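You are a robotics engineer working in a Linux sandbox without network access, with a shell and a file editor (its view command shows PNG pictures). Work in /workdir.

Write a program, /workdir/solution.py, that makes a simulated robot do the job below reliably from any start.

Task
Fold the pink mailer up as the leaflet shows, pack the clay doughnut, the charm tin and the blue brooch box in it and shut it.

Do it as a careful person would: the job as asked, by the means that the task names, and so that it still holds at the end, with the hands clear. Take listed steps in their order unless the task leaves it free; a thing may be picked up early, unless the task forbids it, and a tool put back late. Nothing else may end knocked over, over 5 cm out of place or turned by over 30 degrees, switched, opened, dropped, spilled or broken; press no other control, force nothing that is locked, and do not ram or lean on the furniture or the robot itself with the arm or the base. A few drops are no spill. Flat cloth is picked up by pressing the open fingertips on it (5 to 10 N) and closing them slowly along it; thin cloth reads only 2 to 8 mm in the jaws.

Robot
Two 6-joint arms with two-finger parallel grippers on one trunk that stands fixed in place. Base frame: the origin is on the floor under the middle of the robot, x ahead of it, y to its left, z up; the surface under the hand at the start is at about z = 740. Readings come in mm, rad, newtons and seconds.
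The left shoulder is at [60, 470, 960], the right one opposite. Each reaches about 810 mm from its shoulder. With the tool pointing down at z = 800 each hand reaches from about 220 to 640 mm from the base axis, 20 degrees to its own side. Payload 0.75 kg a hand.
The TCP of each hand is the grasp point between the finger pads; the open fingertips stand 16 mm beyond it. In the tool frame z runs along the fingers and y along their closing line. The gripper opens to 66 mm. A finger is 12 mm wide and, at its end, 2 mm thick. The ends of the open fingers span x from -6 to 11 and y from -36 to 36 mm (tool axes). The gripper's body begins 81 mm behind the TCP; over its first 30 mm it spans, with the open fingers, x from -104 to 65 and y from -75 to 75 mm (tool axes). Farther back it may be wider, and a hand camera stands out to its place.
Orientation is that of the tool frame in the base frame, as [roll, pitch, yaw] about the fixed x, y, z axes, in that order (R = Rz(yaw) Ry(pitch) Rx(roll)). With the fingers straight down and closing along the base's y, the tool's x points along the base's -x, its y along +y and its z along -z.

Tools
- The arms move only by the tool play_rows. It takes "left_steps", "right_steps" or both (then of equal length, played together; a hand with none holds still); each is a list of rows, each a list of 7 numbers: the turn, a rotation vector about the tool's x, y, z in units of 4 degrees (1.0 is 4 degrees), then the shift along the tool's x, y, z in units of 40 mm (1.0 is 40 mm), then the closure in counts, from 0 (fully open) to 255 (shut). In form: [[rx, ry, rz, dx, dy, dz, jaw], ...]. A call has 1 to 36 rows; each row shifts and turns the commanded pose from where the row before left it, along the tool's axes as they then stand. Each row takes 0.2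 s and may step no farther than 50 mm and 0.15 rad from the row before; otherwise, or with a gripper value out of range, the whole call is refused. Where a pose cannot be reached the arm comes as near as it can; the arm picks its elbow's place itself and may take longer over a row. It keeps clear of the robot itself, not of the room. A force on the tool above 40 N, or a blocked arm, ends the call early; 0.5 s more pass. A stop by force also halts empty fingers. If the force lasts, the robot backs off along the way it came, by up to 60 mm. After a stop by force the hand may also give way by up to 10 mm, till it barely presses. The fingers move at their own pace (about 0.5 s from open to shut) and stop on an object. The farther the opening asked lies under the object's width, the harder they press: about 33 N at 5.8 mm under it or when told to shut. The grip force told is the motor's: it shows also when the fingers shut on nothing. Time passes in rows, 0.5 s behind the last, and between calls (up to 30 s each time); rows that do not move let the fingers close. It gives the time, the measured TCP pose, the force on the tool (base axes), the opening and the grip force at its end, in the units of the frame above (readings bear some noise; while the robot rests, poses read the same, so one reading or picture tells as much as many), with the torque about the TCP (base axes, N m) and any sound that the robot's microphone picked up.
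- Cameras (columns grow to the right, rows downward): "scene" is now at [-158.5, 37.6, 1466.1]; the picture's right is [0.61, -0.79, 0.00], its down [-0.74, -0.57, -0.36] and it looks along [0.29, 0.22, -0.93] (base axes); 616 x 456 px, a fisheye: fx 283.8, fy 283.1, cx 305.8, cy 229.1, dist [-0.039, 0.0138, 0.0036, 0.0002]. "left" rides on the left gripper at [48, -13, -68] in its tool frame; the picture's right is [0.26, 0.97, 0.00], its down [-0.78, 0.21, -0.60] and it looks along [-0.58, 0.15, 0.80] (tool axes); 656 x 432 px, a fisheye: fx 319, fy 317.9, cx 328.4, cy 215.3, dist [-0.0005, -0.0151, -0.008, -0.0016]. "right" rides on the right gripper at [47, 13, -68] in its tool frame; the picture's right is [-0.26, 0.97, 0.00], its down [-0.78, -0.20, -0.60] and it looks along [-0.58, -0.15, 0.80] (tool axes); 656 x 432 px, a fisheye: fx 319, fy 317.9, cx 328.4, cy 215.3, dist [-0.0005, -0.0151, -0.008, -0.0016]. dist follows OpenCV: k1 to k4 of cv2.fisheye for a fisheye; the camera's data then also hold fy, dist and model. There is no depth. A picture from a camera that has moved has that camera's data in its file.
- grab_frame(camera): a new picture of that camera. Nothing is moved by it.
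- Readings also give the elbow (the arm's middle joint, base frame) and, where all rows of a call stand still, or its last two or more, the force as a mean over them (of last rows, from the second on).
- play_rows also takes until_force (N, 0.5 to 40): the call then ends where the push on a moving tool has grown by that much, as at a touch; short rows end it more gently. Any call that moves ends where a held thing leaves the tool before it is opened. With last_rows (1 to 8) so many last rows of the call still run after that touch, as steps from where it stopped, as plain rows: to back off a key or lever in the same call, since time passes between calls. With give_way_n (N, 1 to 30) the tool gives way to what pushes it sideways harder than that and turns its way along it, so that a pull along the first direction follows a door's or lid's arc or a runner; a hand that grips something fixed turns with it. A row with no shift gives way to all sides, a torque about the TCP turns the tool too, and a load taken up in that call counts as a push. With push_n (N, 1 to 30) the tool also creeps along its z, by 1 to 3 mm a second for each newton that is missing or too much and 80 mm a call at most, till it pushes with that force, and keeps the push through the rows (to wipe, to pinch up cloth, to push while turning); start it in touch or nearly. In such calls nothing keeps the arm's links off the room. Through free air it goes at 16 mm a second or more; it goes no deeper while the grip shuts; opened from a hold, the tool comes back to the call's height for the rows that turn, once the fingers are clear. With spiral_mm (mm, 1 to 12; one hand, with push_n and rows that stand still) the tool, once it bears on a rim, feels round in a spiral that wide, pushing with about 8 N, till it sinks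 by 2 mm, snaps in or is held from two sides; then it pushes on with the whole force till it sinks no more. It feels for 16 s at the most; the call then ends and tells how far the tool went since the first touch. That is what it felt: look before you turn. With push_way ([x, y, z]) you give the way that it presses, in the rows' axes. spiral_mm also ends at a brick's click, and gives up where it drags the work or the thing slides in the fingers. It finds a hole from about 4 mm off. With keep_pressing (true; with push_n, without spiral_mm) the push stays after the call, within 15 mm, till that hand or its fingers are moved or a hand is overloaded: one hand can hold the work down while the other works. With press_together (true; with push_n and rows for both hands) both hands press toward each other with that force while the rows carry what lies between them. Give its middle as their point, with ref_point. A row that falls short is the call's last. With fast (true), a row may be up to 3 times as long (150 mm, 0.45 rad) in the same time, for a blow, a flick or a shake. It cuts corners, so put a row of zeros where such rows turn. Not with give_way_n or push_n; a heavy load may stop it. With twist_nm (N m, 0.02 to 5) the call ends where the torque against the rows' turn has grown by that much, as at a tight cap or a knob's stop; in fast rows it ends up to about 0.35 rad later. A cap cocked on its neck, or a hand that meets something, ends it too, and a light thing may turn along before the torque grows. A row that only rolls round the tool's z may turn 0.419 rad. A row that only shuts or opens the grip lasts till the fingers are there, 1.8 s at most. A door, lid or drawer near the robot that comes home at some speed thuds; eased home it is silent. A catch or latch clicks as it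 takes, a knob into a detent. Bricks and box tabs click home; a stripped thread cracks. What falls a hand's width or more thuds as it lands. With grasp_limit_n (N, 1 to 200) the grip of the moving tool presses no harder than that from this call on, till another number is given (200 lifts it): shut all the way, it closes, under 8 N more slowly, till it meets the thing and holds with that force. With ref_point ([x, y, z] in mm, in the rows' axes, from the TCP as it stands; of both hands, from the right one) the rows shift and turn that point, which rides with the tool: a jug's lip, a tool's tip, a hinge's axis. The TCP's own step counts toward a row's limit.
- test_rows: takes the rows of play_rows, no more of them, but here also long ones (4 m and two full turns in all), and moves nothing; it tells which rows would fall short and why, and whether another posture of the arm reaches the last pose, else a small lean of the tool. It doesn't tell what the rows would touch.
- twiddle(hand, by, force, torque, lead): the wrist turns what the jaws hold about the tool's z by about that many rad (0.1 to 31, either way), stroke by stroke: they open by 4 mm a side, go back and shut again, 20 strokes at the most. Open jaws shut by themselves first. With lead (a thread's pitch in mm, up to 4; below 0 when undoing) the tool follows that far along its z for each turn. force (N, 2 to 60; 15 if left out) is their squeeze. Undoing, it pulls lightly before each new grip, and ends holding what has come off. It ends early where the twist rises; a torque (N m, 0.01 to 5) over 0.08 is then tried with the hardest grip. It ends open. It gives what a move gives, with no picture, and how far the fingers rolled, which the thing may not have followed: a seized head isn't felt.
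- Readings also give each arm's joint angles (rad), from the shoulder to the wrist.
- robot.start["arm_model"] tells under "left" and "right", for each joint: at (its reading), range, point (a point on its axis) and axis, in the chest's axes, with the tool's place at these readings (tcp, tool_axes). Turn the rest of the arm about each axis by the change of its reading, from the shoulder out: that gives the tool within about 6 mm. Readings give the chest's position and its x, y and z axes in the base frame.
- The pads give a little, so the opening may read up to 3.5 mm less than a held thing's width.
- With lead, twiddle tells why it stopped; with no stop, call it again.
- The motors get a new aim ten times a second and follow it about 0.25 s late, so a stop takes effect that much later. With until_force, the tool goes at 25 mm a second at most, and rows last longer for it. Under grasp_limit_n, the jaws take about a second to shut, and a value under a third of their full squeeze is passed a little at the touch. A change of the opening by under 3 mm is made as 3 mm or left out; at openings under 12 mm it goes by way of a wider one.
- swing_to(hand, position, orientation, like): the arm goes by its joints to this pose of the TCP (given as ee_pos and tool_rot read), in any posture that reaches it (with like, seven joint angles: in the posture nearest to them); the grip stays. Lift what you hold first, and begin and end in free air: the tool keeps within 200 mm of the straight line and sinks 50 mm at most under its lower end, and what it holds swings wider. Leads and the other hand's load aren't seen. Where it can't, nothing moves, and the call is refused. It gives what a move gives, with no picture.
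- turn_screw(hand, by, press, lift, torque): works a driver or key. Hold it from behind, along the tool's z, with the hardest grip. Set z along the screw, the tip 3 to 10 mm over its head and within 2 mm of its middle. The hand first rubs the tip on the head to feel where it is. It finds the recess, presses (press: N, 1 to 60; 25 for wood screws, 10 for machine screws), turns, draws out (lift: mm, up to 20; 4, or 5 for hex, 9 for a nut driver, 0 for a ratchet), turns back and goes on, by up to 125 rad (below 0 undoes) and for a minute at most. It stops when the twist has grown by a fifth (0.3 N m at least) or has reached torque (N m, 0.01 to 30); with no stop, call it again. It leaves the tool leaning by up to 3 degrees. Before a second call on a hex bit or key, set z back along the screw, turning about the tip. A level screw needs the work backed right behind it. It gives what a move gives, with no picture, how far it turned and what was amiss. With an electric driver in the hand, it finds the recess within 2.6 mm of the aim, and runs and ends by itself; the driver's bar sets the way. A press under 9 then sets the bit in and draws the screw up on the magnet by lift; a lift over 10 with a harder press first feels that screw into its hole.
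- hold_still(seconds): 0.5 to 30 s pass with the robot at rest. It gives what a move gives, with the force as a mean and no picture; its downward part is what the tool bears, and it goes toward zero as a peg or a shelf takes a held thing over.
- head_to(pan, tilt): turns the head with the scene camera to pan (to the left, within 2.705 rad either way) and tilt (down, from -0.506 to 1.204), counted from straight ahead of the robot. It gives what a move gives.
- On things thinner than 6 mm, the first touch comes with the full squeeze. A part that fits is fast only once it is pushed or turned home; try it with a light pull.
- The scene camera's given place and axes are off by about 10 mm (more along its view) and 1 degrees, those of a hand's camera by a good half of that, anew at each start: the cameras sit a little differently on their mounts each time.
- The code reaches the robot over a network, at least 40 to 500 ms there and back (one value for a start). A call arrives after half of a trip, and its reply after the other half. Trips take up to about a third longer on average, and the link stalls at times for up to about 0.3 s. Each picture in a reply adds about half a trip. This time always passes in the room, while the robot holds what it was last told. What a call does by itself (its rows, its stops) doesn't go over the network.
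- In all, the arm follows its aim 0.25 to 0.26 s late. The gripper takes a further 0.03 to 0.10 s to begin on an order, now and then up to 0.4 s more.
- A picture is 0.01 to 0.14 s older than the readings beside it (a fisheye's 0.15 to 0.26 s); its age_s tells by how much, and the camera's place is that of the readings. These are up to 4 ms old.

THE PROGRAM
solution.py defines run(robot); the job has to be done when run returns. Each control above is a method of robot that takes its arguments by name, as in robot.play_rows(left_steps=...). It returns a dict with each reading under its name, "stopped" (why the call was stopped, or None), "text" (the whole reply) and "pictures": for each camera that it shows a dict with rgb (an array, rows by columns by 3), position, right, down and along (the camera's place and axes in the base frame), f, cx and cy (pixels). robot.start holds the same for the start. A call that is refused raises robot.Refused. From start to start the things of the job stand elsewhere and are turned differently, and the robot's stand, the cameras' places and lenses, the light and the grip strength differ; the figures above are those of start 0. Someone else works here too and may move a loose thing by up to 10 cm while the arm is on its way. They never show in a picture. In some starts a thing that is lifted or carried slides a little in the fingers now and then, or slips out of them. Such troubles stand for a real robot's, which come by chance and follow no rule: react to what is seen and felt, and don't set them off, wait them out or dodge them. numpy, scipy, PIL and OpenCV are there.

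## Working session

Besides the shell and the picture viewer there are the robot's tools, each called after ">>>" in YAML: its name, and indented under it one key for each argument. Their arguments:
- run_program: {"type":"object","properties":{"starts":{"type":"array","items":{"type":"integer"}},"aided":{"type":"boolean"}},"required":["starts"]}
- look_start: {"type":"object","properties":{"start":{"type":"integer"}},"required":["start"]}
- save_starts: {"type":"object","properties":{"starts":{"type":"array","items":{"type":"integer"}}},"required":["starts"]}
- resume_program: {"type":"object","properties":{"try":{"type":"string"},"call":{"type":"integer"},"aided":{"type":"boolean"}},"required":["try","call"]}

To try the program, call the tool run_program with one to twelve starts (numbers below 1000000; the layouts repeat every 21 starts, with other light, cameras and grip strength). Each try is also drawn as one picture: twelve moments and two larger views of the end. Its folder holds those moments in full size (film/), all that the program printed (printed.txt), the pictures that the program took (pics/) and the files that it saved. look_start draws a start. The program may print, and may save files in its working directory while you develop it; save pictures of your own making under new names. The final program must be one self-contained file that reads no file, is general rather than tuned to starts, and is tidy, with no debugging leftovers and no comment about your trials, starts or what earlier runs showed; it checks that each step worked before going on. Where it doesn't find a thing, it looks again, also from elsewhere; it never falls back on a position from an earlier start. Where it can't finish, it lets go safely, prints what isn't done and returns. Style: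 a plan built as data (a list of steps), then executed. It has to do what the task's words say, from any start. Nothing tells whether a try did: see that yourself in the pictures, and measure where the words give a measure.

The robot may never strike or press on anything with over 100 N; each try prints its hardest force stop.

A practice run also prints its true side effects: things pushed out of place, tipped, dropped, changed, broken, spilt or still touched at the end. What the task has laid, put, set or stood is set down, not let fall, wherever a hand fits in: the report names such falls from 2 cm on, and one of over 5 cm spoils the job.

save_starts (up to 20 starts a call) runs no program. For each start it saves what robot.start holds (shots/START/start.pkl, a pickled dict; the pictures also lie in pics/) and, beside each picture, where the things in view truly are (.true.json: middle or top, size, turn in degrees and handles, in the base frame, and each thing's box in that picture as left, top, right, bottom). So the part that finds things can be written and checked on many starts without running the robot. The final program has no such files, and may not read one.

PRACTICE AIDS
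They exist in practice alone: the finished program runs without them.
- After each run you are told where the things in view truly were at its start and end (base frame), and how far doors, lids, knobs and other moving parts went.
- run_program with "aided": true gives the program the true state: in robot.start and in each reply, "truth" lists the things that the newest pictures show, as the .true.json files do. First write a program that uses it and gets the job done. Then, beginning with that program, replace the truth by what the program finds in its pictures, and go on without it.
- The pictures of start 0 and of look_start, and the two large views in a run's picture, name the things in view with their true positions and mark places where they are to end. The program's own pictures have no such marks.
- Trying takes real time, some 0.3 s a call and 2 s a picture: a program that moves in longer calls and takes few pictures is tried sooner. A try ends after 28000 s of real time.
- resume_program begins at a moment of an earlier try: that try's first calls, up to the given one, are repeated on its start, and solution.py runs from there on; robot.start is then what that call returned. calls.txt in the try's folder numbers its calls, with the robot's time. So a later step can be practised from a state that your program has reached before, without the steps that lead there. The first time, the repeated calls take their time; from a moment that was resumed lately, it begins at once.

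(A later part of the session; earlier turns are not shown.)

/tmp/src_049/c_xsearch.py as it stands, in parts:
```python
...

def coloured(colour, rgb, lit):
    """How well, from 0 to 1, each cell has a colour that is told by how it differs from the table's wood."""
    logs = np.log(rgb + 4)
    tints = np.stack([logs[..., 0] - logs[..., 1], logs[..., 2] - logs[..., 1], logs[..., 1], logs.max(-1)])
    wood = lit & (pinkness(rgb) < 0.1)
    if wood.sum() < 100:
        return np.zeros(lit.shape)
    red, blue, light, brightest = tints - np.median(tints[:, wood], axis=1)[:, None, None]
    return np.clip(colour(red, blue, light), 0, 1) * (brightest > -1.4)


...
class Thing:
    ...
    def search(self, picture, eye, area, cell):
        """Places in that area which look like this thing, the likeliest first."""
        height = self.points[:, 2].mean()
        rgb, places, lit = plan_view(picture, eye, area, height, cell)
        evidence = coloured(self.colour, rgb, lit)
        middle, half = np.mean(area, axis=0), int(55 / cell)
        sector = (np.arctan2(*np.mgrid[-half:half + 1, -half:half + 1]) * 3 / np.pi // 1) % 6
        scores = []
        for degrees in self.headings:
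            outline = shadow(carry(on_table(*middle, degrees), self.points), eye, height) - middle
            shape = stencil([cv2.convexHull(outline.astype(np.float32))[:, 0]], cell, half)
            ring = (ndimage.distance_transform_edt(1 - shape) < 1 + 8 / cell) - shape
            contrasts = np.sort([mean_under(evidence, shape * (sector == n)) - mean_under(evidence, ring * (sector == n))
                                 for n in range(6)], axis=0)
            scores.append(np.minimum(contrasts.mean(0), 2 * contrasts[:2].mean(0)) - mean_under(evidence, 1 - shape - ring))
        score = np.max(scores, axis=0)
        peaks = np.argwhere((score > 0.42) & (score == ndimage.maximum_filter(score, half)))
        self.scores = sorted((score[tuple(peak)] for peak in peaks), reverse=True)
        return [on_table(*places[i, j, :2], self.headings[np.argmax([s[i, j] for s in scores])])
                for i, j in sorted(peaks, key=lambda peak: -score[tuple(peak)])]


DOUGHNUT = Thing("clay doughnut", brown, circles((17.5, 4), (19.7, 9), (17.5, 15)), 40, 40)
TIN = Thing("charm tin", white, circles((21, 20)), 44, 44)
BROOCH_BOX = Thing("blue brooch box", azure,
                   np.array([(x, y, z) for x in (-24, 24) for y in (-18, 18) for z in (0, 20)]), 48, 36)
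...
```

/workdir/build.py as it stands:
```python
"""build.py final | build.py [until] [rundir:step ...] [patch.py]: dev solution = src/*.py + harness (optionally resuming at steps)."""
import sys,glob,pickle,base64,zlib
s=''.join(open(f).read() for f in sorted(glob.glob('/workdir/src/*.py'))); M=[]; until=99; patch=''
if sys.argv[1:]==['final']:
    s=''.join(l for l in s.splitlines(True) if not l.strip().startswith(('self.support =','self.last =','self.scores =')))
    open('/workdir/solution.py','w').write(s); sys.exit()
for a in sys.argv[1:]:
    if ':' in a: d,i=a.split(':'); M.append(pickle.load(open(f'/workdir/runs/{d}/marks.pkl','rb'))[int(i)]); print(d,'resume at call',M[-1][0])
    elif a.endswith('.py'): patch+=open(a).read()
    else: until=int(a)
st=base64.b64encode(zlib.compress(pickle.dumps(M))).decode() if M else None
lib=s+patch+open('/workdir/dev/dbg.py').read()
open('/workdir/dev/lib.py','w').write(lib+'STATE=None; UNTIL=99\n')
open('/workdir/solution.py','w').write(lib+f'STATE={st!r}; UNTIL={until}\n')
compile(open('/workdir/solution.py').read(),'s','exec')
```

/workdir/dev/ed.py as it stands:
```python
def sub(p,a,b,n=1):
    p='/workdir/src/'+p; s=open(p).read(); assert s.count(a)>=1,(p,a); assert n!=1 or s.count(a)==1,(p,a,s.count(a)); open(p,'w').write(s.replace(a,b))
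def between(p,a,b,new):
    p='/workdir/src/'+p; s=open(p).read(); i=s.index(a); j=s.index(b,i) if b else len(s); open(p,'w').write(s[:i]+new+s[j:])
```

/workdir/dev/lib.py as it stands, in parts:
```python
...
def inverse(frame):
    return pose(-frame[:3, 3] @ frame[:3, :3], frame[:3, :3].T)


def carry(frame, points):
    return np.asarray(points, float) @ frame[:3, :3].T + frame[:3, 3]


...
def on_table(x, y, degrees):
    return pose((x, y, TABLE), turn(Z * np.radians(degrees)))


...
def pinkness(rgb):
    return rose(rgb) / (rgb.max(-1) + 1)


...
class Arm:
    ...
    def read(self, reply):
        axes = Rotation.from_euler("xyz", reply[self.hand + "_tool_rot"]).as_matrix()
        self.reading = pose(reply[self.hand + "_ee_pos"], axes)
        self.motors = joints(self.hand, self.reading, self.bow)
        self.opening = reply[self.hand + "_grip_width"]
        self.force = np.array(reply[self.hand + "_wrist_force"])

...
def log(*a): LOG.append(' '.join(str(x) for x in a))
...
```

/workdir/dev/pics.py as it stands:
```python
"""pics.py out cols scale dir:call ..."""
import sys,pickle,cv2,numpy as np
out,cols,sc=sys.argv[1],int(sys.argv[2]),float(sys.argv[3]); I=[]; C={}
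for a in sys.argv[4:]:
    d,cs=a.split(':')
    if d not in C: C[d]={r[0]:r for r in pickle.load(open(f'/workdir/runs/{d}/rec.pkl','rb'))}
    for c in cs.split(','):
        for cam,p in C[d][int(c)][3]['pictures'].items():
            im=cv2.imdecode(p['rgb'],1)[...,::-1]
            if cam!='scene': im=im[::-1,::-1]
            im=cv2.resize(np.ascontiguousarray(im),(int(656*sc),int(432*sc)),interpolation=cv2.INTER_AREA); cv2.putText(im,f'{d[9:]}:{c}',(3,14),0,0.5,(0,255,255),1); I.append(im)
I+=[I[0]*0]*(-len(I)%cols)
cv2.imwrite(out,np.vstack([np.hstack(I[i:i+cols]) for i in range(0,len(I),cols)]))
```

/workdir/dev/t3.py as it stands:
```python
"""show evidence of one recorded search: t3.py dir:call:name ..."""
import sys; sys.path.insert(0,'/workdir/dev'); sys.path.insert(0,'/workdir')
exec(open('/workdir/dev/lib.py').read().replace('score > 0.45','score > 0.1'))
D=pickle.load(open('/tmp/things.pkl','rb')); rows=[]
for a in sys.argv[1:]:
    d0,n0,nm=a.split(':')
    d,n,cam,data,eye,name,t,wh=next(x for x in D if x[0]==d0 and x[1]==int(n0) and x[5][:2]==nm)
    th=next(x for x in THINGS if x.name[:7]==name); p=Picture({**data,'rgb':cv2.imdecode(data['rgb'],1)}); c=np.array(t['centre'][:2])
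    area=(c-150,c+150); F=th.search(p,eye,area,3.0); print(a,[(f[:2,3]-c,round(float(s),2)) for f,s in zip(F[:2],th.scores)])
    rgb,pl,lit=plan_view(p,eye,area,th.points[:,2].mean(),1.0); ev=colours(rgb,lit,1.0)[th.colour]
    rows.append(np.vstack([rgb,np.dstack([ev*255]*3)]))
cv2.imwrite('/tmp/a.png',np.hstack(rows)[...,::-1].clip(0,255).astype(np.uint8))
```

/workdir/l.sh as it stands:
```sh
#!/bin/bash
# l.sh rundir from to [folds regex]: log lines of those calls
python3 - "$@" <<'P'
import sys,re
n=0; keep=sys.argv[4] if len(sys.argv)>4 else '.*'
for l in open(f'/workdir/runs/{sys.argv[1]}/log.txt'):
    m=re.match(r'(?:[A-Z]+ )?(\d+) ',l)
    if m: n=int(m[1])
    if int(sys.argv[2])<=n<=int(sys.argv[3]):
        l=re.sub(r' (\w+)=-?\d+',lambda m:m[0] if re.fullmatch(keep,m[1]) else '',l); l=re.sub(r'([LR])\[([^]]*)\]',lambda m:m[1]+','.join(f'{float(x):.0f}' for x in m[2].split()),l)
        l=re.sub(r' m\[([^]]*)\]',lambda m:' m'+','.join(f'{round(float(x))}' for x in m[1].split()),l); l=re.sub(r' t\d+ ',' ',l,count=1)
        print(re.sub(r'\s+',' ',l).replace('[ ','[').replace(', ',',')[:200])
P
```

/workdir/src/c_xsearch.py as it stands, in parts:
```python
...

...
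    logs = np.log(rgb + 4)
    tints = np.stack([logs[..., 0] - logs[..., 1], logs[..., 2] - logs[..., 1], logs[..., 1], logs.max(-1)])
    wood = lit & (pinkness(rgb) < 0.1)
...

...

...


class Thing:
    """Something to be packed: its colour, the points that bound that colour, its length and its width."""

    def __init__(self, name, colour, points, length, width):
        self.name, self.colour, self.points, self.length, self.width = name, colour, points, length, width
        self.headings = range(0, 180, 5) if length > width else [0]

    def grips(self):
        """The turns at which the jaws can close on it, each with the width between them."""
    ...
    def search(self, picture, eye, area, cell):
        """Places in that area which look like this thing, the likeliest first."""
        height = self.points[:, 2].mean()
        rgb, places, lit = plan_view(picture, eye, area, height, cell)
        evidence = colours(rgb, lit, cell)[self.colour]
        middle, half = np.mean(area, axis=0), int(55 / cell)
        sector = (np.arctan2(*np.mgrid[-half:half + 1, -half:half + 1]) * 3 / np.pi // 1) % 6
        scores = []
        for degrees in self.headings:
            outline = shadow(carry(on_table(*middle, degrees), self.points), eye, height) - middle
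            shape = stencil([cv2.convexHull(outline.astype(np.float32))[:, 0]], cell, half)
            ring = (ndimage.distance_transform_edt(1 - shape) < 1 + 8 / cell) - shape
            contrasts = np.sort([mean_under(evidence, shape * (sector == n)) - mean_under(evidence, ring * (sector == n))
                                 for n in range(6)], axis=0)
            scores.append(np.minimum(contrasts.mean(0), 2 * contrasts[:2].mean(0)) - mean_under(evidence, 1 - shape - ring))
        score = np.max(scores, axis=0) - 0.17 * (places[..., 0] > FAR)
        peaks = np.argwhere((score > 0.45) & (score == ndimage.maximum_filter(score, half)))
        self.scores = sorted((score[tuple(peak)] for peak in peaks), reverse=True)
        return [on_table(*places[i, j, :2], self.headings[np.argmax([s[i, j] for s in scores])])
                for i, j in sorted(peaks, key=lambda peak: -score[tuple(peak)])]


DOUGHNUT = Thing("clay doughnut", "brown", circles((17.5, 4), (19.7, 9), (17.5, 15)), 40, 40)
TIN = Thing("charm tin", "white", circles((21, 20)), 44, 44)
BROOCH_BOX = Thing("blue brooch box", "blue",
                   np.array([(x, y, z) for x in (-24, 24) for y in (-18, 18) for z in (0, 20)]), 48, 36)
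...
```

View /tmp/a.png

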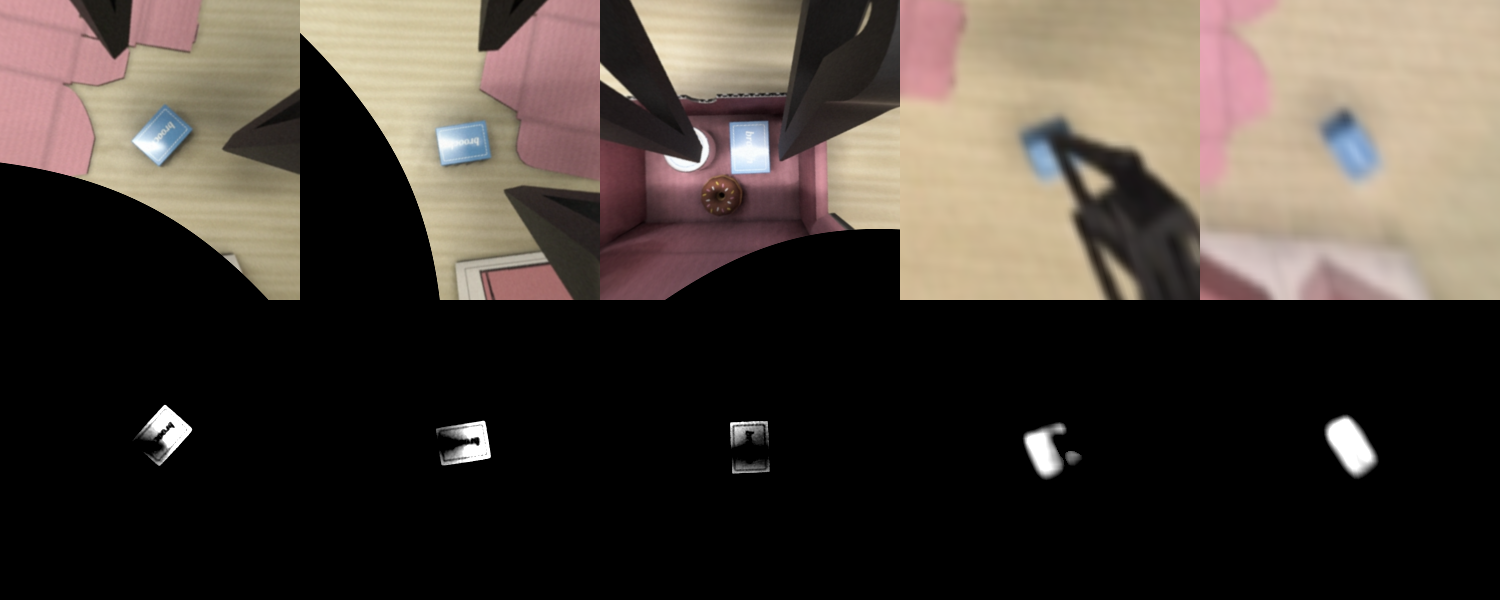

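```bash
cd /workdir && python3 - <<'E'
import sys; sys.path.insert(0,'dev')
from ed import *
between('c_xsearch.py','def coloured(','class Thing','''def colours(rgb, lit, cell):
    """How brown, white and blue each cell is, from 0 to 1, told by how it differs from the table's wood."""
    logs = np.log(rgb + 4)
    tints = np.stack([logs[..., 0] - logs[..., 1], logs[..., 2] - logs[..., 1], logs[..., 1], logs.max(-1)])
    wood = lit & (pinkness(rgb) < 0.1)
    red, blue, light, brightest = tints - np.median(tints[:, wood | ~wood.any()], axis=1)[:, None, None]

    def least(*shares):
        return np.clip(np.min(shares, axis=0), 0, 1) * (brightest > -1.4)

    brown = least((red - 0.07) / 0.13, (0.3 * red + 0.04 - blue) / 0.08)
    white = least((blue - 0.03) / 0.08, (light + 0.4) / 0.2, (0.14 - red) / 0.08, (red + 0.27) / 0.08)
    azure = least((-red - 0.12) / 0.15, (blue - 0.15) / 0.15)
    glare = least(white, 3 * ndimage.grey_closing(azure, int(30 / cell)) - 0.5)
    return {"brown": brown, "white": white - glare, "blue": least(azure + glare)}


''')
sub('c_xsearch.py','coloured(self.colour, rgb, lit)','colours(rgb, lit, cell)[self.colour]')
sub('c_xsearch.py','"clay doughnut", brown','"clay doughnut", "brown"')
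sub('c_xsearch.py','"charm tin", white','"charm tin", "white"')
sub('c_xsearch.py','"blue brooch box", azure','"blue brooch box", "blue"')
E
sed -i 's/ev=coloured(th.colour,rgb,lit)/ev=colours(rgb,lit,1.0)[th.colour]/' dev/t3.py
python3 build.py >/dev/null; (python3 dev/t2.py ch > /tmp/cl.txt &  python3 dev/t2.py bl > /tmp/bl.txt; wait); cat /tmp/cl.txt /tmp/bl.txt | sed 's/start//g'
```

```text
('charm t', 'locat', True) 20 med 0.79 | low 0.65@0:52 0.74@20:211 0.74@20:194 0.74@20:160 | false 0.33@0:87(700,508) 0.31@0:34(700,508)
('charm t', 'look_', False) 110 med 0.83 | low 0.00@32:38 0.67@37:38 0.70@24:447 0.71@24:498 | false 0.40@37:36(642,-109) 0.37@24:56(649,26)
('charm t', 'pack', False) 10 med 0.73 | low 0.00@30:560 0.00@32:604 0.00@35:515 0.22@31:557 | false 0.35@36:481(218,121) 0.34@35:515(350,81)
('charm t', 'searc', True) 61 med 0.80 | low 0.72@24:34 0.73@24:53 0.74@23:34 0.75@23:94 | false 0.41@24:34(696,20) 0.41@24:53(696,20)
('charm t', 'shot', True) 21 med 0.79 | low 0.00@5:0 0.33@3:0 0.39@15:0 0.42@19:0 | false 0.71@5:0(540,-176) 0.44@11:0(696,256)
('blue br', 'locat', False) 2 med 0.35 | low 0.00@13:79 0.69@13:83 | false 0.00@13:79(0,0) 0.00@13:83(0,0)
('blue br', 'locat', True) 20 med 0.76 | low 0.45@13:77 0.50@13:55 0.74@20:123 0.74@20:178 | false 0.00@0:35(0,0) 0.00@0:53(0,0)
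('blue br', 'look_', False) 48 med 0.87 | low 0.78@27:541 0.81@41:513 0.82@41:95 0.82@41:83 | false 0.00@0:90(0,0) 0.00@0:92(0,0)
('blue br', 'pack', False) 5 med 0.80 | low 0.63@35:515 0.73@36:500 0.80@32:604 0.92@30:560 | false 0.00@30:560(0,0) 0.00@31:557(0,0)
('blue br', 'searc', True) 57 med 0.74 | low 0.63@29:51 0.63@29:34 0.64@29:87 0.64@29:70 | false 0.00@22:35(0,0) 0.00@22:55(0,0)
('blue br', 'shot', True) 21 med 0.75 | low 0.00@5:0 0.64@8:0 0.66@14:0 0.67@12:0 | false 0.67@5:0(524,376) 0.00@0:0(0,0)
```

```bash
cd /workdir && ./l.sh 050_start33 300 314 'L[oti]|front|back'; ./l.sh 050_start37 313 317 'L[oti]|front|back'; grep -h "LOOK.*lock_side" runs/049*/log.txt runs/050*/log.txt | cut -c1-150; python3 dev/pics.py /tmp/a.png 2 0.8 050_start33:313 050_start37:316
```

```text
300 roll_over:11 L-6,222,60 m0,0,0 F[1 -1 2] w65.6 M[364,-12,741]a-1 front=89 back=86 Lt=1 Li=1 
LOOK 301 roll_over:12 l 97/111~2.2 err [5.7 4.2 0.6] 
302 roll_over:16 L-6,107,75 m-2,-3,1 F[-4 4 3] w65.6 M[365,-12,741]a-1 Lo=89 Lt=4 Li=3 
303 roll_over:18 L-6,76,25 m-2,1,-2 F[-3 5 4] w44.0 M[365,-12,741]a-1 front=89 Lo=89 Lt=98 Li=40 
304 roll_over:21 L-3,73,16 m-3,-2,1 F[-4 6 3] w36.4 M[365,-12,741]a-1 front=89 Lo=89 Lt=98 Li=50 
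305 roll_over:22 L1,85,17 m1,1,2 F[4 -8 -5] w8.3 M[366,-13,741]a-2 front=89 Lo=90 Lt=70 Li=110 
306 roll_over:24 L1,85,17 m1,1,2 F[5 -6 -5] w8.3 M[366,-13,742]a-2 front=89 Lo=90 Lt=70 Li=110 
307 roll_over:26 L1,85,17 m1,1,4 F[-1 -1 18] w8.3 M[366,-13,741]a-2 front=89 Lo=90 Lt=71 Li=109 
308 roll_over:26 L1,85,16 m1,1,5 F[-1 2 24] w8.5 M[366,-13,741]a-2 front=90 Lo=90 Lt=77 Li=103 
309 roll_over:26 L1,85,16 m1,1,6 F[-2 2 29] w8.5 M[366,-13,741]a-2 front=90 Lo=90 Lt=80 Li=100 click,click 
310 roll_over:27 L0,84,77 m0,0,2 F[0 0 -5] w23.6 M[366,-13,741]a-2 Lo=90 Lt=80 Li=99 
311 roll_over:29 L-24,139,116 m1,-1,1 F[3 -7 -2] w23.6 M[366,-13,741]a-2 front=90 back=87 Lt=80 
312 lock_side:18 L1,135,109 m1,0,-1 F[2 -1 1] w39.8 M[366,-13,741]a-2 front=90 back=87 Lo=90 Lt=80 
LOOK 313 lock_side:19 l 235/291~1.4 err [5.5 3.3 0.2] Lt=-40 
TROUBLE 313 lock_side:20 the left side wall has sprung open | M[366,-13,741]a-2 front=90 back=87 Lo=90 Lt=80 
314 withdraw:4 L-3,137,108 m1,0,-2 F[2 0 1] w39.8 M[366,-13,741]a-2 front=90 back=87 Lo=90 Lt=80 
313 roll_over:27 L-0,83,76 m0,-2,1 F[1 -1 -4] w24.6 M[368,-13,742]a2 Lo=90 Lt=80 Li=99 
314 roll_over:29 L-23,140,116 m2,0,0 F[5 -6 -1] w24.6 M[368,-13,741]a2 front=90 back=88 Lt=80 
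315 lock_side:18 L1,136,108 m1,1,-2 F[0 -1 3] w40.5 M[368,-13,741]a2 front=90 back=88 Lo=90 Lt=80 
LOOK 316 lock_side:19 l 228/284~1.4 err [3.3 -1.3 -0.4] Lt=-40 
TROUBLE 316 lock_side:20 the left side wall has sprung open | M[368,-13,741]a2 front=90 back=88 Lo=90 Lt=80 
317 withdraw:4 L1,140,108 m0,1,-2 F[0 0 2] w40.5 M[368,-13,741]a2 front=90 back=88 Lo=90 Lt=80 
LOOK 304 lock_side:16 l 243/288~1.5 err [-7.8  0.5  0. ] Rfe=-9
LOOK 360 lock_side:16 r 326/358~1.4 err [-7.6  3.1 -0.2] 
LOOK 291 lock_side:16 l 278/324~1.5 err [2.1 5.1 0.8] Lo=-6 Rfe=-13 Rbe=-6
LOOK 348 lock_side:16 r 304/359~1.4 err [1.  7.  0.6] Lt=7 Li=-9
LOOK 294 lock_side:16 l 186/225~1.4 err [ 0.1 -4.7 -0.1] Lt=15 Li=-17 Rfe=-12
LOOK 359 lock_side:16 l 238/300~1.4 err [ 5.4 -5.9 -0.8] Lt=-6 Rfe=-5
LOOK 418 lock_side:16 r 278/341~1.4 err [ 6.1 -3.6 -0.6] Lt=-6
LOOK 320 lock_side:16 l 271/328~1.4 err [-7.4  7.2  0.4] 
LOOK 378 lock_side:16 r 320/364~1.4 err [-4.8  9.5  0.5] 
LOOK 355 lock_side:19 l 215/274~1.4 err [ 0.3  1.7 -0. ] Lt=-6
LOOK 423 lock_side:19 r 293/332~1.4 err [0.7 2.3 0.2] Lt=-6 Rt=-5
LOOK 350 lock_side:19 l 211/299~1.4 err [-2.  -0.8 -0.4] Rfe=-12 Rbe=-8
LOOK 408 lock_side:19 r 296/358~1.4 err [-1.7 -0.8 -0.1] Lt=-5
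LOOK 410 lock_side:19 l 247/317~1.4 err [-0.8  1.7  0.6] Rfe=-7
LOOK 476 lock_side:19 r 290/329~1.4 err [-1.2  4.8  0.6] Lt=-5
LOOK 313 lock_side:19 l 235/291~1.4 err [5.5 3.3 0.2] Lt=-40 Rfe=-6
LOOK 347 lock_side:19 l 236/309~1.4 err [5.5 4.3 0.3] Rfe=-15
LOOK 373 lock_side:19 l 233/304~1.4 err [5.6 3.8 0.3] Lt=-23 Rfe=-11
LOOK 328 lock_side:19 l 260/316~1.4 err [-2.6 -0.7  0. ] Lt=-6
LOOK 386 lock_side:19 r 324/365~1.4 err [-3.1  1.8  0.2] Lt=-5
LOOK 311 lock_side:19 l 258/318~1.4 err [ 2.1 -2.5 -0. ] Lt=-5 Rfe=-11
LOOK 369 lock_side:19 r 283/334~1.4 err [ 1.7 -0.8  0. ] Lt=-5
LOOK 316 lock_side:19 l 228/284~1.4 err [ 3.3 -1.3 -0.4] Lt=-40 Rfe=-9
LOOK 351 lock_side:19 l 233/300~1.4 err [ 3.1 -1.  -0.5] Rfe=-14
LOOK 399 lock_side:19 l 232/296~1.4 err [ 2.7 -1.2 -0.5] Lt=-22 Rfe=-10
```

View /tmp/a.png

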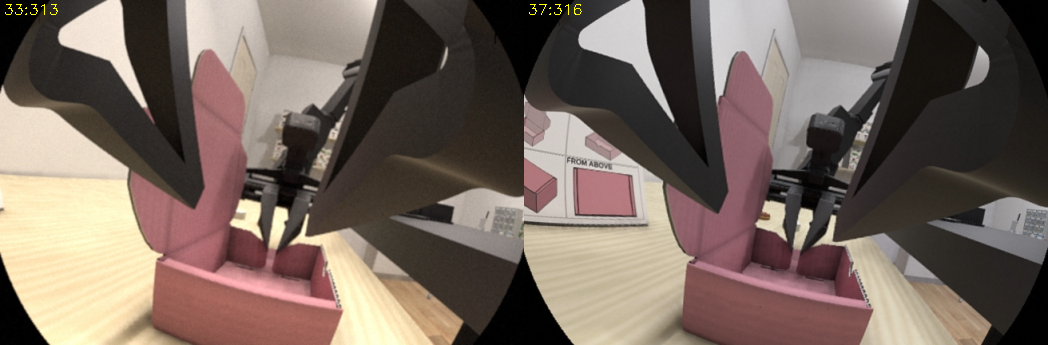

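```bash
cd /workdir && ./l.sh 050_start33 348 351 'L[oti]'|cut -c1-110; for s in 30 31 32 35 36; do grep -h "click" runs/050_start$s/log.txt | awk '{printf "%s ", $3}'; echo; done; ./l.sh 050_start31 558 587 'lid|tuck|back|Lw'
```

```text
348 lock_side:21 L-1,71,63 m-1,0,1 F[-3 3 3] w39.8 M[367,-16,741]a0 Lo=90 Lt=81 Li=98 
349 lock_side:23 L-0,69,57 m0,-2,5 F[-10 11 20] w40.0 M[367,-16,741]a0 Lo=91 Lt=88 Li=92 
350 lock_side:23 L-0,69,56 m0,-2,4 F[-8 11 27] w39.8 M[367,-16,741]a0 Lo=91 Lt=94 Li=86 
TROUBLE 351 lock_side:23 a move was stopped: stopped in row 2 (left hand): the force on the tool passed its li
STOP 351 a move was stopped: stopped in row 2 (left hand): the force on the tool passed its limit at 45 N (the
roll_over:26 roll_over:26 
roll_over:26 roll_over:26 
roll_over:26 roll_over:26 
roll_over:26 roll_over:26 
roll_over:26 roll_over:26 
558 pack:24 L-45,189,100 m0,-1,0 F[2 -4 -2] w44.6 M[372,53,741]a1 back=90 lid=1 tuck=58 Lw=89 
== 26 shut the lid (call 558,t1001) M[372,53,741]a1 back=90 lid=1 tuck=58 Lw=89 
559 stand_by:2 R-30,-215,140 m0,0,0 F[-5 -4 0] w65.7 M[372,53,741]a1 Lw=89 
560 shut_lid:11 L-0,150,240 m0,0,0 F[0 0 -4] w56.4 M[372,53,741]a1 lid=1 tuck=58 Lw=89 
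561 tuck_in:3 L59,-0,230 m-1,0,-1 F[-6 5 -2] w56.4 M[372,53,741]a1 back=90 lid=1 tuck=58 Lw=89 
LOOK 562 tuck_in:4 lr 467/526~1.0 err [-1.4 -0.2 -0.2] 
564 tuck_in:9 L56,1,185 m0,1,0 F[-9 6 0] w56.4 M[372,53,741]a1 back=90 lid=1 tuck=58 Lw=89 
565 tuck_in:11 L35,-0,141 m-3,0,-7 F[-9 6 4] w53.8 M[372,53,741]a1 back=90 lid=10 tuck=104 Lw=89 
566 tuck_in:13 L29,3,142 m-2,3,-3 F[5 -3 0] w30.7 M[366,56,741]a1 back=91 lid=6 tuck=124 Lw=89 
LOOK 567 tuck_in:16 ls 710/832~1.8 err [-2.1 -1.8 0. ] 
569 tuck_in:19 L-25,2,100 m10,2,38 F[-2 2 1] w28.1 M[362,57,741]a2 back=92 lid=53 tuck=127 Lw=89 stopped in row 16 (left hand): the held thing left the tool; the commanded pose is now the measured one
570 send:7 M[365,56,741]a2 back=91 lid=54 tuck=123 Lw=89 
571 send:7 M[365,56,741]a2 back=91 lid=54 tuck=122 Lw=89 
572 tuck_in:19 L-38,-2,60 m-3,-2,-2 F[-1 -1 7] w27.4 M[367,56,741]a2 back=91 lid=80 tuck=116 Lw=89 
573 shut_lid:17 L-55,2,78 m1,2,-2 F[-4 6 1] w66.0 M[337,57,741]a-4 back=91 lid=75 tuck=100 Lw=89 
LOOK 574 shut_lid:19 lrs 934/1041~0.8 err [-0.8 -0. 0.2] 
577 shut_lid:23 L-55,2,73 m3,2,-1 F[6 -5 1] w66.0 M[337,57,741]a-4 back=91 lid=80 tuck=98 Lw=89 
578 shut_lid:23 L-54,2,72 m5,2,5 F[-2 8 23] w65.0 M[337,57,741]a-4 back=91 lid=81 tuck=96 Lw=89 
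579 shut_lid:23 L-54,2,72 m6,2,9 F[-3 10 26] w65.0 M[337,57,741]a-4 back=90 lid=82 tuck=96 Lw=89 
580 shut_lid:23 L-52,1,72 m7,1,11 F[-4 11 33] w64.7 M[337,57,741]a-4 back=89 lid=83 tuck=95 Lw=89 
581 shut_lid:24 M[337,57,741]a-4 back=89 lid=83 tuck=94 Lw=89 
582 shut_lid:25 L-59,-0,141 m0,0,0 F[0 0 -5] w66.0 M[337,57,741]a-4 back=90 lid=82 tuck=96 Lw=89 
583 stand_by:2 L-28,215,140 m2,0,0 F[6 -3 -1] w66.0 M[337,57,741]a-4 back=90 lid=82 tuck=96 Lw=89 
584 shut_lid:27 M[337,57,741]a-4 back=90 lid=82 tuck=96 Lw=89 
LOOK 585 shut_lid:28 lrs 1061/1181~0.9 err [-1.5 -1.1 0.1] 
TROUBLE 587 shut_lid:29 the lid does not stay shut | M[337,57,741]a-4 back=90 lid=82 tuck=96 Lw=89 
```

```bash
cd /workdir && ./l.sh 050_start30 562 583 'lid|tuck|back' ; n=$(grep "^== 26" runs/049_start41/log.txt | sed -E 's/.*call ([0-9]+).*/\1/'); ./l.sh 049_start41 $((n+6)) $((n+22)) 'lid|tuck|back'
```

```text
562 stand_by:2 R-28,-215,138 m2,0,-2 F[-4 -3 1] w65.9 M[369,48,741]a1 
563 shut_lid:11 L-0,150,239 m0,0,-1 F[0 -1 -5] w55.5 M[369,48,741]a1 lid=1 tuck=58 
564 tuck_in:3 L57,2,230 m-1,2,-1 F[-5 5 -1] w55.5 M[369,48,741]a1 back=90 lid=1 tuck=58 
LOOK 565 tuck_in:4 lr 535/583~1.0 err [-0.4 3. 0.1] 
567 tuck_in:9 L58,1,185 m1,1,0 F[-8 6 -1] w55.5 M[369,48,741]a1 back=90 lid=1 tuck=58 
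568 tuck_in:10 L58,1,185 m1,1,0 F[3 -4 1] w55.5 M[369,48,741]a1 back=90 lid=1 tuck=58 
569 tuck_in:10 L56,1,184 m0,1,-1 F[8 -7 -2] w55.5 M[369,48,741]a1 back=90 lid=1 tuck=58 
570 tuck_in:10 L58,-1,188 m2,-1,3 F[9 -8 -1] w55.5 M[369,48,741]a1 back=90 lid=1 tuck=58 
571 tuck_in:10 L57,-0,186 m1,0,1 F[-1 3 2] w55.5 M[369,48,741]a1 back=90 lid=1 tuck=58 
572 tuck_in:11 L35,0,139 m-3,0,-8 F[-8 5 4] w53.6 M[369,48,741]a1 back=90 lid=9 tuck=108 
573 tuck_in:13 L30,2,142 m-1,2,-4 F[-2 0 1] w33.0 M[360,49,741]a1 back=91 lid=4 tuck=124 stopped in row 5 (left hand): the held thing left the tool; the commanded pose is now the measured one 
574 send:7 M[361,49,741]a1 back=91 lid=4 tuck=125 
575 send:7 M[361,49,741]a1 back=91 lid=4 tuck=125 
LOOK 576 tuck_in:16 ls 754/830~1.7 err [0.6 3.1 0.3] 
578 tuck_in:19 L-39,-1,62 m-4,-1,0 F[-2 0 11] w27.6 M[347,52,741]a2 back=91 lid=77 tuck=140 
579 shut_lid:17 L-25,-2,106 m32,-1,27 F[3 7 23] w66.0 M[328,52,741]a1 back=92 lid=16 tuck=80 
LOOK 580 shut_lid:19 lrs 913/1023~1.0 err [0.7 3.2 0.4] 
TROUBLE 582 shut_lid:20 the tuck flap has not gone in behind the front wall | M[328,52,741]a1 back=92 lid=16 tuck=80 
583 withdraw:4 L8,-5,107 m32,-1,27 F[2 7 21] w66.0 M[328,52,741]a1 back=92 lid=16 tuck=80 
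539 shut_lid:24 L64,0,195 m-1,0,1 F[-6 4 -1] w56.2 M[374,43,741]a2 back=90 lid=2 tuck=51 
540 shut_lid:25 L64,0,195 m-1,0,1 F[-5 4 0] w56.2 M[374,43,741]a2 back=90 lid=2 tuck=51 
541 shut_lid:25 L65,0,194 m0,0,0 F[-8 6 -1] w56.2 M[374,43,741]a2 back=90 lid=2 tuck=51 
542 shut_lid:28 L66,-0,180 m1,0,-2 F[1 -2 4] w56.2 M[374,43,741]a2 back=90 lid=2 tuck=51 
543 shut_lid:28 L55,1,163 m0,1,-3 F[-8 5 3] w56.4 M[374,43,741]a2 back=90 lid=5 tuck=73 
544 shut_lid:28 L46,1,142 m1,1,-6 F[-11 4 7] w54.0 M[374,43,741]a2 back=90 lid=8 tuck=109 
545 shut_lid:28 L44,1,146 m3,1,-5 F[10 -8 3] w44.6 M[374,43,741]a2 back=90 lid=7 tuck=109 
546 shut_lid:31 L35,1,144 m-2,1,-5 F[9 -6 4] w37.0 M[374,43,741]a2 back=91 lid=10 tuck=111 
547 shut_lid:31 L33,0,146 m-1,0,0 F[8 -5 6] w32.7 M[374,43,741]a2 back=91 lid=11 tuck=115 
548 shut_lid:31 L19,0,142 m-2,0,-1 F[9 -6 3] w32.4 M[374,43,741]a2 back=92 lid=15 tuck=114 
549 shut_lid:31 L4,1,134 m-3,0,0 F[7 -7 2] w32.7 M[374,44,741]a2 back=92 lid=25 tuck=112 
550 shut_lid:31 L-9,1,125 m-3,1,0 F[6 -6 2] w32.7 M[373,44,741]a1 back=92 lid=34 tuck=111 
551 shut_lid:31 L-21,1,113 m-3,1,0 F[5 -6 2] w32.9 M[374,44,741]a1 back=92 lid=45 tuck=110 
552 shut_lid:31 L-28,0,99 m-2,0,0 F[4 -5 1] w32.9 M[375,44,741]a2 back=91 lid=55 tuck=109 
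553 shut_lid:31 L-34,-0,87 m-2,0,-2 F[0 -2 5] w33.2 M[376,44,741]a2 back=91 lid=63 tuck=106 
554 shut_lid:31 L-37,-1,78 m-3,-1,-1 F[0 -1 3] w32.9 M[377,45,741]a2 lid=69 tuck=103 
555 shut_lid:31 L-39,-1,70 m-3,-1,-2 F[1 0 1] w32.4 M[378,45,741]a2 lid=75 tuck=101 stopped in row 3 (left hand): the held thing left the tool; the commanded pose is now the measured one 
```

```bash
cd /workdir && cat > dev/items.py <<'E'
"""items.py rundir from to: true places of the things in the true mailer frame, whenever they change"""
import sys; exec(open('/workdir/dev/lib.py').read())
R=pickle.load(open(f'/workdir/runs/{sys.argv[1]}/rec.pkl','rb')); last=None
for n,name,kw,rep in R:
    if int(sys.argv[2])<=n<=int(sys.argv[3]):
        T={t['name']:t for t in rep.get('truth') or []}
        if 'pink mailer' not in T: continue
        m=T['pink mailer']; P=on_table(*m['centre'][:2],m['yaw']+90)
        s=' '.join(f"{k[:7]}{[int(round(v)) for v in carry(inverse(P),np.array(t['centre']))]}" for k,t in sorted(T.items()) if 'mailer' not in k)
        if s!=last and s: print(n,m['centre'],m['tilt'],s)
        last=s
E
python3 dev/items.py 050_start31 556 645; python3 dev/items.py 050_start35 514 560; ls runs/050_start35/ runs/050_start35/film; python3 dev/pics.py /tmp/a.png 2 0.8 050_start31:574,575,585,586
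```

```text
556 [372.0, 53.0, 741.0] 0 blue br[-21, 27, 13] charm t[-19, -27, 13] clay do[27, 4, 12]
566 [366.0, 56.0, 741.0] 0 blue br[-21, 28, 13] charm t[-19, -26, 13] clay do[28, 5, 12]
569 [362.0, 57.0, 741.0] 0 blue br[-19, 30, 13] charm t[-19, -27, 13] clay do[29, 3, 12]
570 [365.0, 56.0, 741.0] 0 blue br[-19, 33, 13] charm t[-18, -30, 13] clay do[30, 3, 12]
572 [367.0, 56.0, 741.0] 0 blue br[-20, 32, 13] charm t[-19, -31, 13] clay do[29, 3, 12]
573 [337.0, 57.0, 741.0] 0 blue br[-20, 32, 13] charm t[-33, -33, 13] clay do[27, 2, 12]
612 [307.0, 64.0, 741.0] 0 blue br[-23, 32, 13]
613 [307.0, 64.0, 741.0] 0 blue br[-23, 32, 13] charm t[-31, -35, 13]
514 [368.0, 45.0, 741.0] 0 blue br[-20, 31, 13] charm t[-19, -28, 13] clay do[26, 2, 12]
526 [361.0, 46.0, 741.0] 0 blue br[-19, 31, 13] charm t[-18, -27, 13] clay do[28, 2, 12]
531 [357.0, 48.0, 741.0] 0 blue br[-18, 31, 13] charm t[-18, -29, 13] clay do[30, -1, 12]
532 [358.0, 48.0, 741.0] 0 blue br[-18, 31, 13] charm t[-19, -30, 13] clay do[29, -1, 12]
533 [358.0, 48.0, 741.0] 0 blue br[-18, 31, 13] charm t[-18, -30, 13] clay do[30, -1, 12]
535 [363.0, 48.0, 742.0] 0 blue br[-20, 32, 13] charm t[-19, -29, 13] clay do[28, 1, 12]
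536 [366.0, 49.0, 741.0] 0 blue br[-21, 31, 13] charm t[-21, -29, 13] clay do[28, 1, 12]
538 [334.0, 57.0, 741.0] 0 blue br[-22, 30, 13] charm t[-33, -31, 13] clay do[17, 0, 12]
539 [334.0, 57.0, 741.0] 0 blue br[-22, 30, 13] charm t[-34, -31, 13] clay do[17, 0, 12]
runs/050_start35/:
calls.txt
film
film.png
log.txt
looks.pkl
marks.pkl
pics
printed.txt
rec.pkl
solution.py

runs/050_start35/film:
00_0s.png
01_60s.png
02_123s.png
03_207s.png
04_353s.png
05_497s.png
06_739s.png
07_964s.png
08_1091s.png
09_1133s.png
10_1190s.png
11_1221s.png
```

View /tmp/a.png

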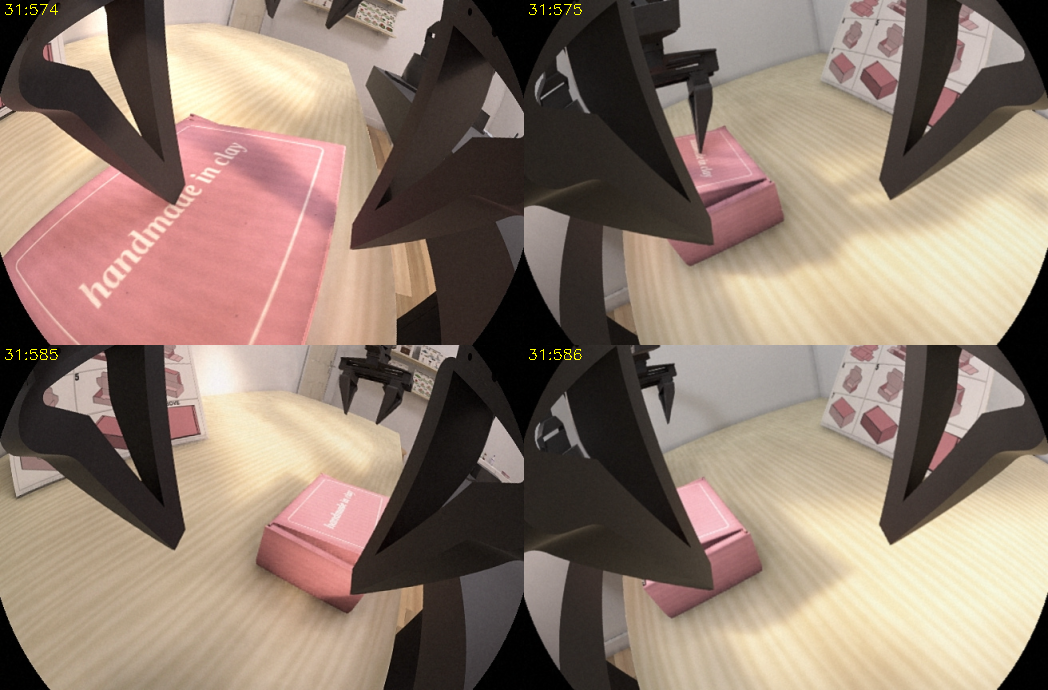

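```bash
cd /workdir; grep -H "LOOK.*\(shut_lid\|tuck_in:16\)" runs/048*/log.txt runs/049*/log.txt runs/050*/log.txt | sed 's/runs.//; s/.log.txt:LOOK//' | cut -c1-130; cat dev/dry.py | head -70; cat dev/d2.py
```

```text
048_start0 514 shut_lid:22 lr 525/595~1.0 err [0.5 4.3 0.3] Lt=-14 Li=10 Rt=-11 Ri=10
048_start0 541 shut_lid:40 lrs 1231/1350~0.9 err [1.7 3.5 0.4] Lt=-14 Li=10 Rt=-11 Ri=10
048_start0 544 shut_lid:41 lrs 1235/1352~0.9 err [1.6 3.5 0.4] Lt=-15 Li=10 Rt=-12 Ri=10
049_start22 489 shut_lid:22 lr 490/528~1.0 err [-7.3  2.9 -0.2] 
049_start22 515 shut_lid:40 lrs 47/1223~3.2 167/1102~3.1 744/978~1.2 err [-7.7  2.9 -0.1] lid=-15 tuck=65
049_start22 534 shut_lid:22 lr 467/505~1.2 err [-6.3  3.5  0.1] tuck=61
049_start22 568 shut_lid:22 lr 461/502~1.3 err [-6.3  3.6  0. ] tuck=57
049_start22 600 shut_lid:22 lr 351/519~1.3 err [-5.6  1.1 -2.8] tuck=80
049_start27 565 shut_lid:22 lr 564/656~1.0 err [ 5.3 -3.8 -1.2] 
049_start27 594 shut_lid:40 lrs 1201/1339~0.9 err [ 5.5 -5.6 -0.6] 
049_start27 613 shut_lid:22 lr 535/657~1.0 err [ 5.8 -4.5 -0.7] 
049_start27 642 shut_lid:40 lrs 1157/1282~0.9 err [ 5.7 -5.6 -0.7] tuck=6
049_start27 661 shut_lid:22 lr 538/644~1.1 err [ 5.6 -4.7 -0.6] 
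049_start27 688 shut_lid:40 lrs 1163/1284~0.9 err [ 5.5 -5.4 -0.6] tuck=7
049_start27 707 shut_lid:22 lr 536/616~1.1 err [ 5.7 -4.8 -0.7] 
049_start27 734 shut_lid:40 lrs 1158/1259~0.9 err [ 5.5 -5.6 -0.7] tuck=8
049_start41 537 shut_lid:22 lr 465/521~1.0 err [-6.6  8.8  0.5] 
049_start41 567 shut_lid:40 lrs 1153/1254~1.0 err [-6.5  7.4  0.6] 
049_start41 570 shut_lid:41 lrs 1158/1254~1.0 err [-6.3  7.6  0.6] 
050_start30 576 tuck_in:16 ls 754/830~1.7 err [0.6 3.1 0.3] 
050_start30 580 shut_lid:19 lrs 913/1023~1.0 err [0.7 3.2 0.4] 
050_start30 607 tuck_in:16 ls 506/580~2.1 err [-2.3  1.9  0.4] 
050_start30 639 tuck_in:16 ls 388/485~2.1 err [-0.9  2.   0.2] 
050_start30 669 tuck_in:16 ls 404/503~2.2 err [-1.7  2.4  0.2] 
050_start31 567 tuck_in:16 ls 710/832~1.8 err [-2.1 -1.8  0. ] 
050_start31 574 shut_lid:19 lrs 934/1041~0.8 err [-0.8 -0.   0.2] 
050_start31 585 shut_lid:28 lrs 1061/1181~0.9 err [-1.5 -1.1  0.1] 
050_start31 612 shut_lid:28 lrs 1227/1394~0.9 err [-1.5 -0.7  0. ] 
050_start31 639 shut_lid:28 lrs 1153/1376~0.9 err [-1.4 -0.7  0.1] lid=-6
050_start32 617 tuck_in:16 ls 734/814~2.3 err [-1.   3.   0.3] 
050_start32 625 shut_lid:19 lrs 933/1003~0.9 err [-0.   3.9  0.4] 
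050_start32 636 shut_lid:28 lrs 1110/1194~0.9 err [-1.1  3.1  0.4] 
050_start32 663 shut_lid:28 lrs 1273/1384~0.9 err [-1.6  2.7  0.4] 
050_start32 690 shut_lid:28 lrs 1305/1428~0.9 err [-1.4  2.4  0.4] 
050_start35 529 tuck_in:16 ls 773/849~1.5 err [-1.3  1.3 -0.1] 
050_start35 539 shut_lid:19 lrs 903/980~0.9 err [-1.   1.3 -0.1] 
050_start35 550 shut_lid:28 lrs 1101/1192~0.9 err [-2.5  0.   0. ] 
050_start36 513 tuck_in:16 ls 708/800~1.5 err [ 4.4 -0.5  0.1] 
"""dry.py x y heading first last [-r]: run the plan without robot, printing tight clearances."""
import sys; sys.path.insert(0,'/workdir/dev')
import lib; from lib import *
from scipy.spatial import ConvexHull
from functools import lru_cache
@lru_cache(None)
def geo(o): return hand_points(o),[np.unique(ConvexHull(p).equations.round(6),axis=0) for p in hand_parts(o)]
NAMES=['rail','block','eye','wrist','tip+','tip-','fin+','fin-']
def sdf(aim,pts):
    p=carry(inverse(aim.tip@pose(-TIP)),pts); return np.array([(p@e[:,:3].T+e[:,3]).max(1).min() for e in geo(round(aim.opening))[1]])
def pts(aim): return carry(aim.tip@pose(-TIP),geo(round(aim.opening))[0])
def apart(a,b): return min(sdf(a,pts(b)).min(),sdf(b,pts(a)).min())
GRID={}
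for n,(*_,o) in PANELS.items():
    g=np.stack(np.meshgrid(np.arange(-110,270,5.),np.arange(-200,201,5.)),-1).reshape(-1,2); g=np.r_[g[within(o,g)],RIMS[n][0][:,:2],o]; GRID[n]=np.c_[g,np.full(len(g),1.5)]
def panels(job,aim,folds,lim=4):
    F=panel_frames(folds); out=[]
    for n,g in GRID.items():
        d=sdf(aim,carry(job.place@F[n],g))-1.5
        out+=[f'{short(n)}/{NAMES[k]}:{v:.0f}' for k,v in enumerate(d) if v<lim]
    return ' '.join(out)
def near(job,aim):
    F=panel_frames(job.folds); out={}
    for n,g in GRID.items():
        d=sdf(aim,carry(job.place@F[n],g[::2]))-1.5; k=d.argmin(); out[short(n)+'/'+NAMES[k][:3]]=d[k]
    return out
LOW=[]
def move(self,ways,speed=150,free=True,curved=False,**o):
    ways={h:[self.arms[h].aim]+(w if isinstance(w,list) else [w]) for h,w in ways.items()}; W={}
    def low(k,v): W[k]=min(W.get(k,1e9),v)
    for i in range(1,max(map(len,ways.values()))):
        legs={}
        for h,w in ways.items():
            a,b=w[min(i,len(w))-1],w[min(i,len(w)-1)]; b.opening=a.opening if b.opening is None else b.opening
            legs[h]=(Arm.curve if curved else Arm.leg)(self.arms[h],a,b)
        n=int(max(max(l/14,a/0.2) for _,l,a in legs.values()))+1
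        for t in np.arange(1,n+1)/n:
            for h,l in legs.items():
                a=self.arms[h].aim=l[0](t); self.arms[h].motors=self.arms[h].motors_for(a.tip); self.arms[h].opening=a.opening; low(h[0]+'lee',leeway(h,a.tip,self.arms[h].bow))
                p=pts(a); low(h[0]+'tab',p[geo(round(a.opening))[0][:,2]<-30,2].min()-TABLE)
                if STEP[0]<23: LOW.append(p)
                if free and '-p' in sys.argv and job.hands[h].holding is None:
                    for k,v in near(job,a).items(): low(h[0]+':'+k,v+4)
            low('hands',apart(*[a.aim for a in self.arms.values()]))
    t={k:round(v-4*(':' in k)) for k,v in W.items() if v<9}
    if t: print(STEP[0],where(),*[f'{k}={v}' for k,v in t.items()])
def swing(self,h,tip,bow=None):
    a=self.arms[h]; a.bow=bow or a.bow; a.aim=Aim(tip,a.aim.opening); a.motors=a.motors_for(tip)
def look(self,*a,**k): self.outcomes.clear()
if __name__=='__main__':
    sys.path.insert(0,'/workdir'); from tl import start
    Rig.move=move; Rig.swing=swing; Rig.settle=Rig.rest=Rig.picture=lambda *a,**k:None; Job.look=look; lib.require=lambda *a:None; lib.look_closely=lambda *a:0; Job.view=lambda *a:type("V",(),{"picture":0,"eye":0}); Thing.search=lambda *a:[]
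    job=Job(type('R',(),{'start':start(13),'n':0,'state':lambda:''})); JOB[:]=[job]; job.workplace=job.place=on_table(*map(float,sys.argv[1:4])); job.park(); STEP=[0]
    job.things={DOUGHNUT.name:on_table(420,-400,0),TIN.name:on_table(320,-400,0),BROOCH_BOX.name:on_table(560,355,-97)}
    out=sys.stdout
    for i in range(4,int(sys.argv[5])+1):
        STEP[0]=i; sys.stdout=out if i>=int(sys.argv[4]) else open('/dev/null','w')
        if i==4 or '-r' in sys.argv:
            job.park()
            for h in job.hands.values(): h.holding=None; h.fly(h.over_table((330,job.place[1,3]*SIDE[h.name]+210,190),(15,-90,-70)))
        PLAN[i][1](job,*PLAN[i][2:])
    P=np.concatenate(LOW); Q=P[P[:,2]<TABLE+35]; print('low y',Q[:,1].min().round(),Q[:,1].max().round(),'x',Q[:,0].min().round(),Q[:,0].max().round(),'far',(P[:,0]-0.3*(P[:,2]-TABLE)).max().round())
import sys; sys.argv+=['-p']; sys.path[:0]=['/workdir/dev','/workdir']
import dry,lib; from dry import *; from tl import start,truth
Rig.move=move; Rig.swing=swing; Rig.settle=Rig.rest=Rig.picture=lambda *a,**k:None; Job.look=look; lib.require=lambda *a:None; dry.STEP=[26]
def new(pl):
    job=Job(type('R',(),{'start':start(13),'n':0,'state':lambda:''})); JOB[:]=[job]; dry.job=job; job.place=pl; job.park(); return job
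job=new(on_table(365,50,0))
for h in job.hands.values(): h.fly(h.over_table((330,job.place[1,3]*SIDE[h.name]+210,190),(15,-90,-70)))
job.folds=dict.fromkeys(CREASES,90.); job.folds.update(lid=53,tuck=60); print('retry'); shut_lid(job)
for s in range(21):
    m=truth(s)['pink mailer']; dry.STEP[0]=100+s; slide(new(on_table(*m['centre'][:2],m['yaw']+90)),NEAR_LEFT)
```

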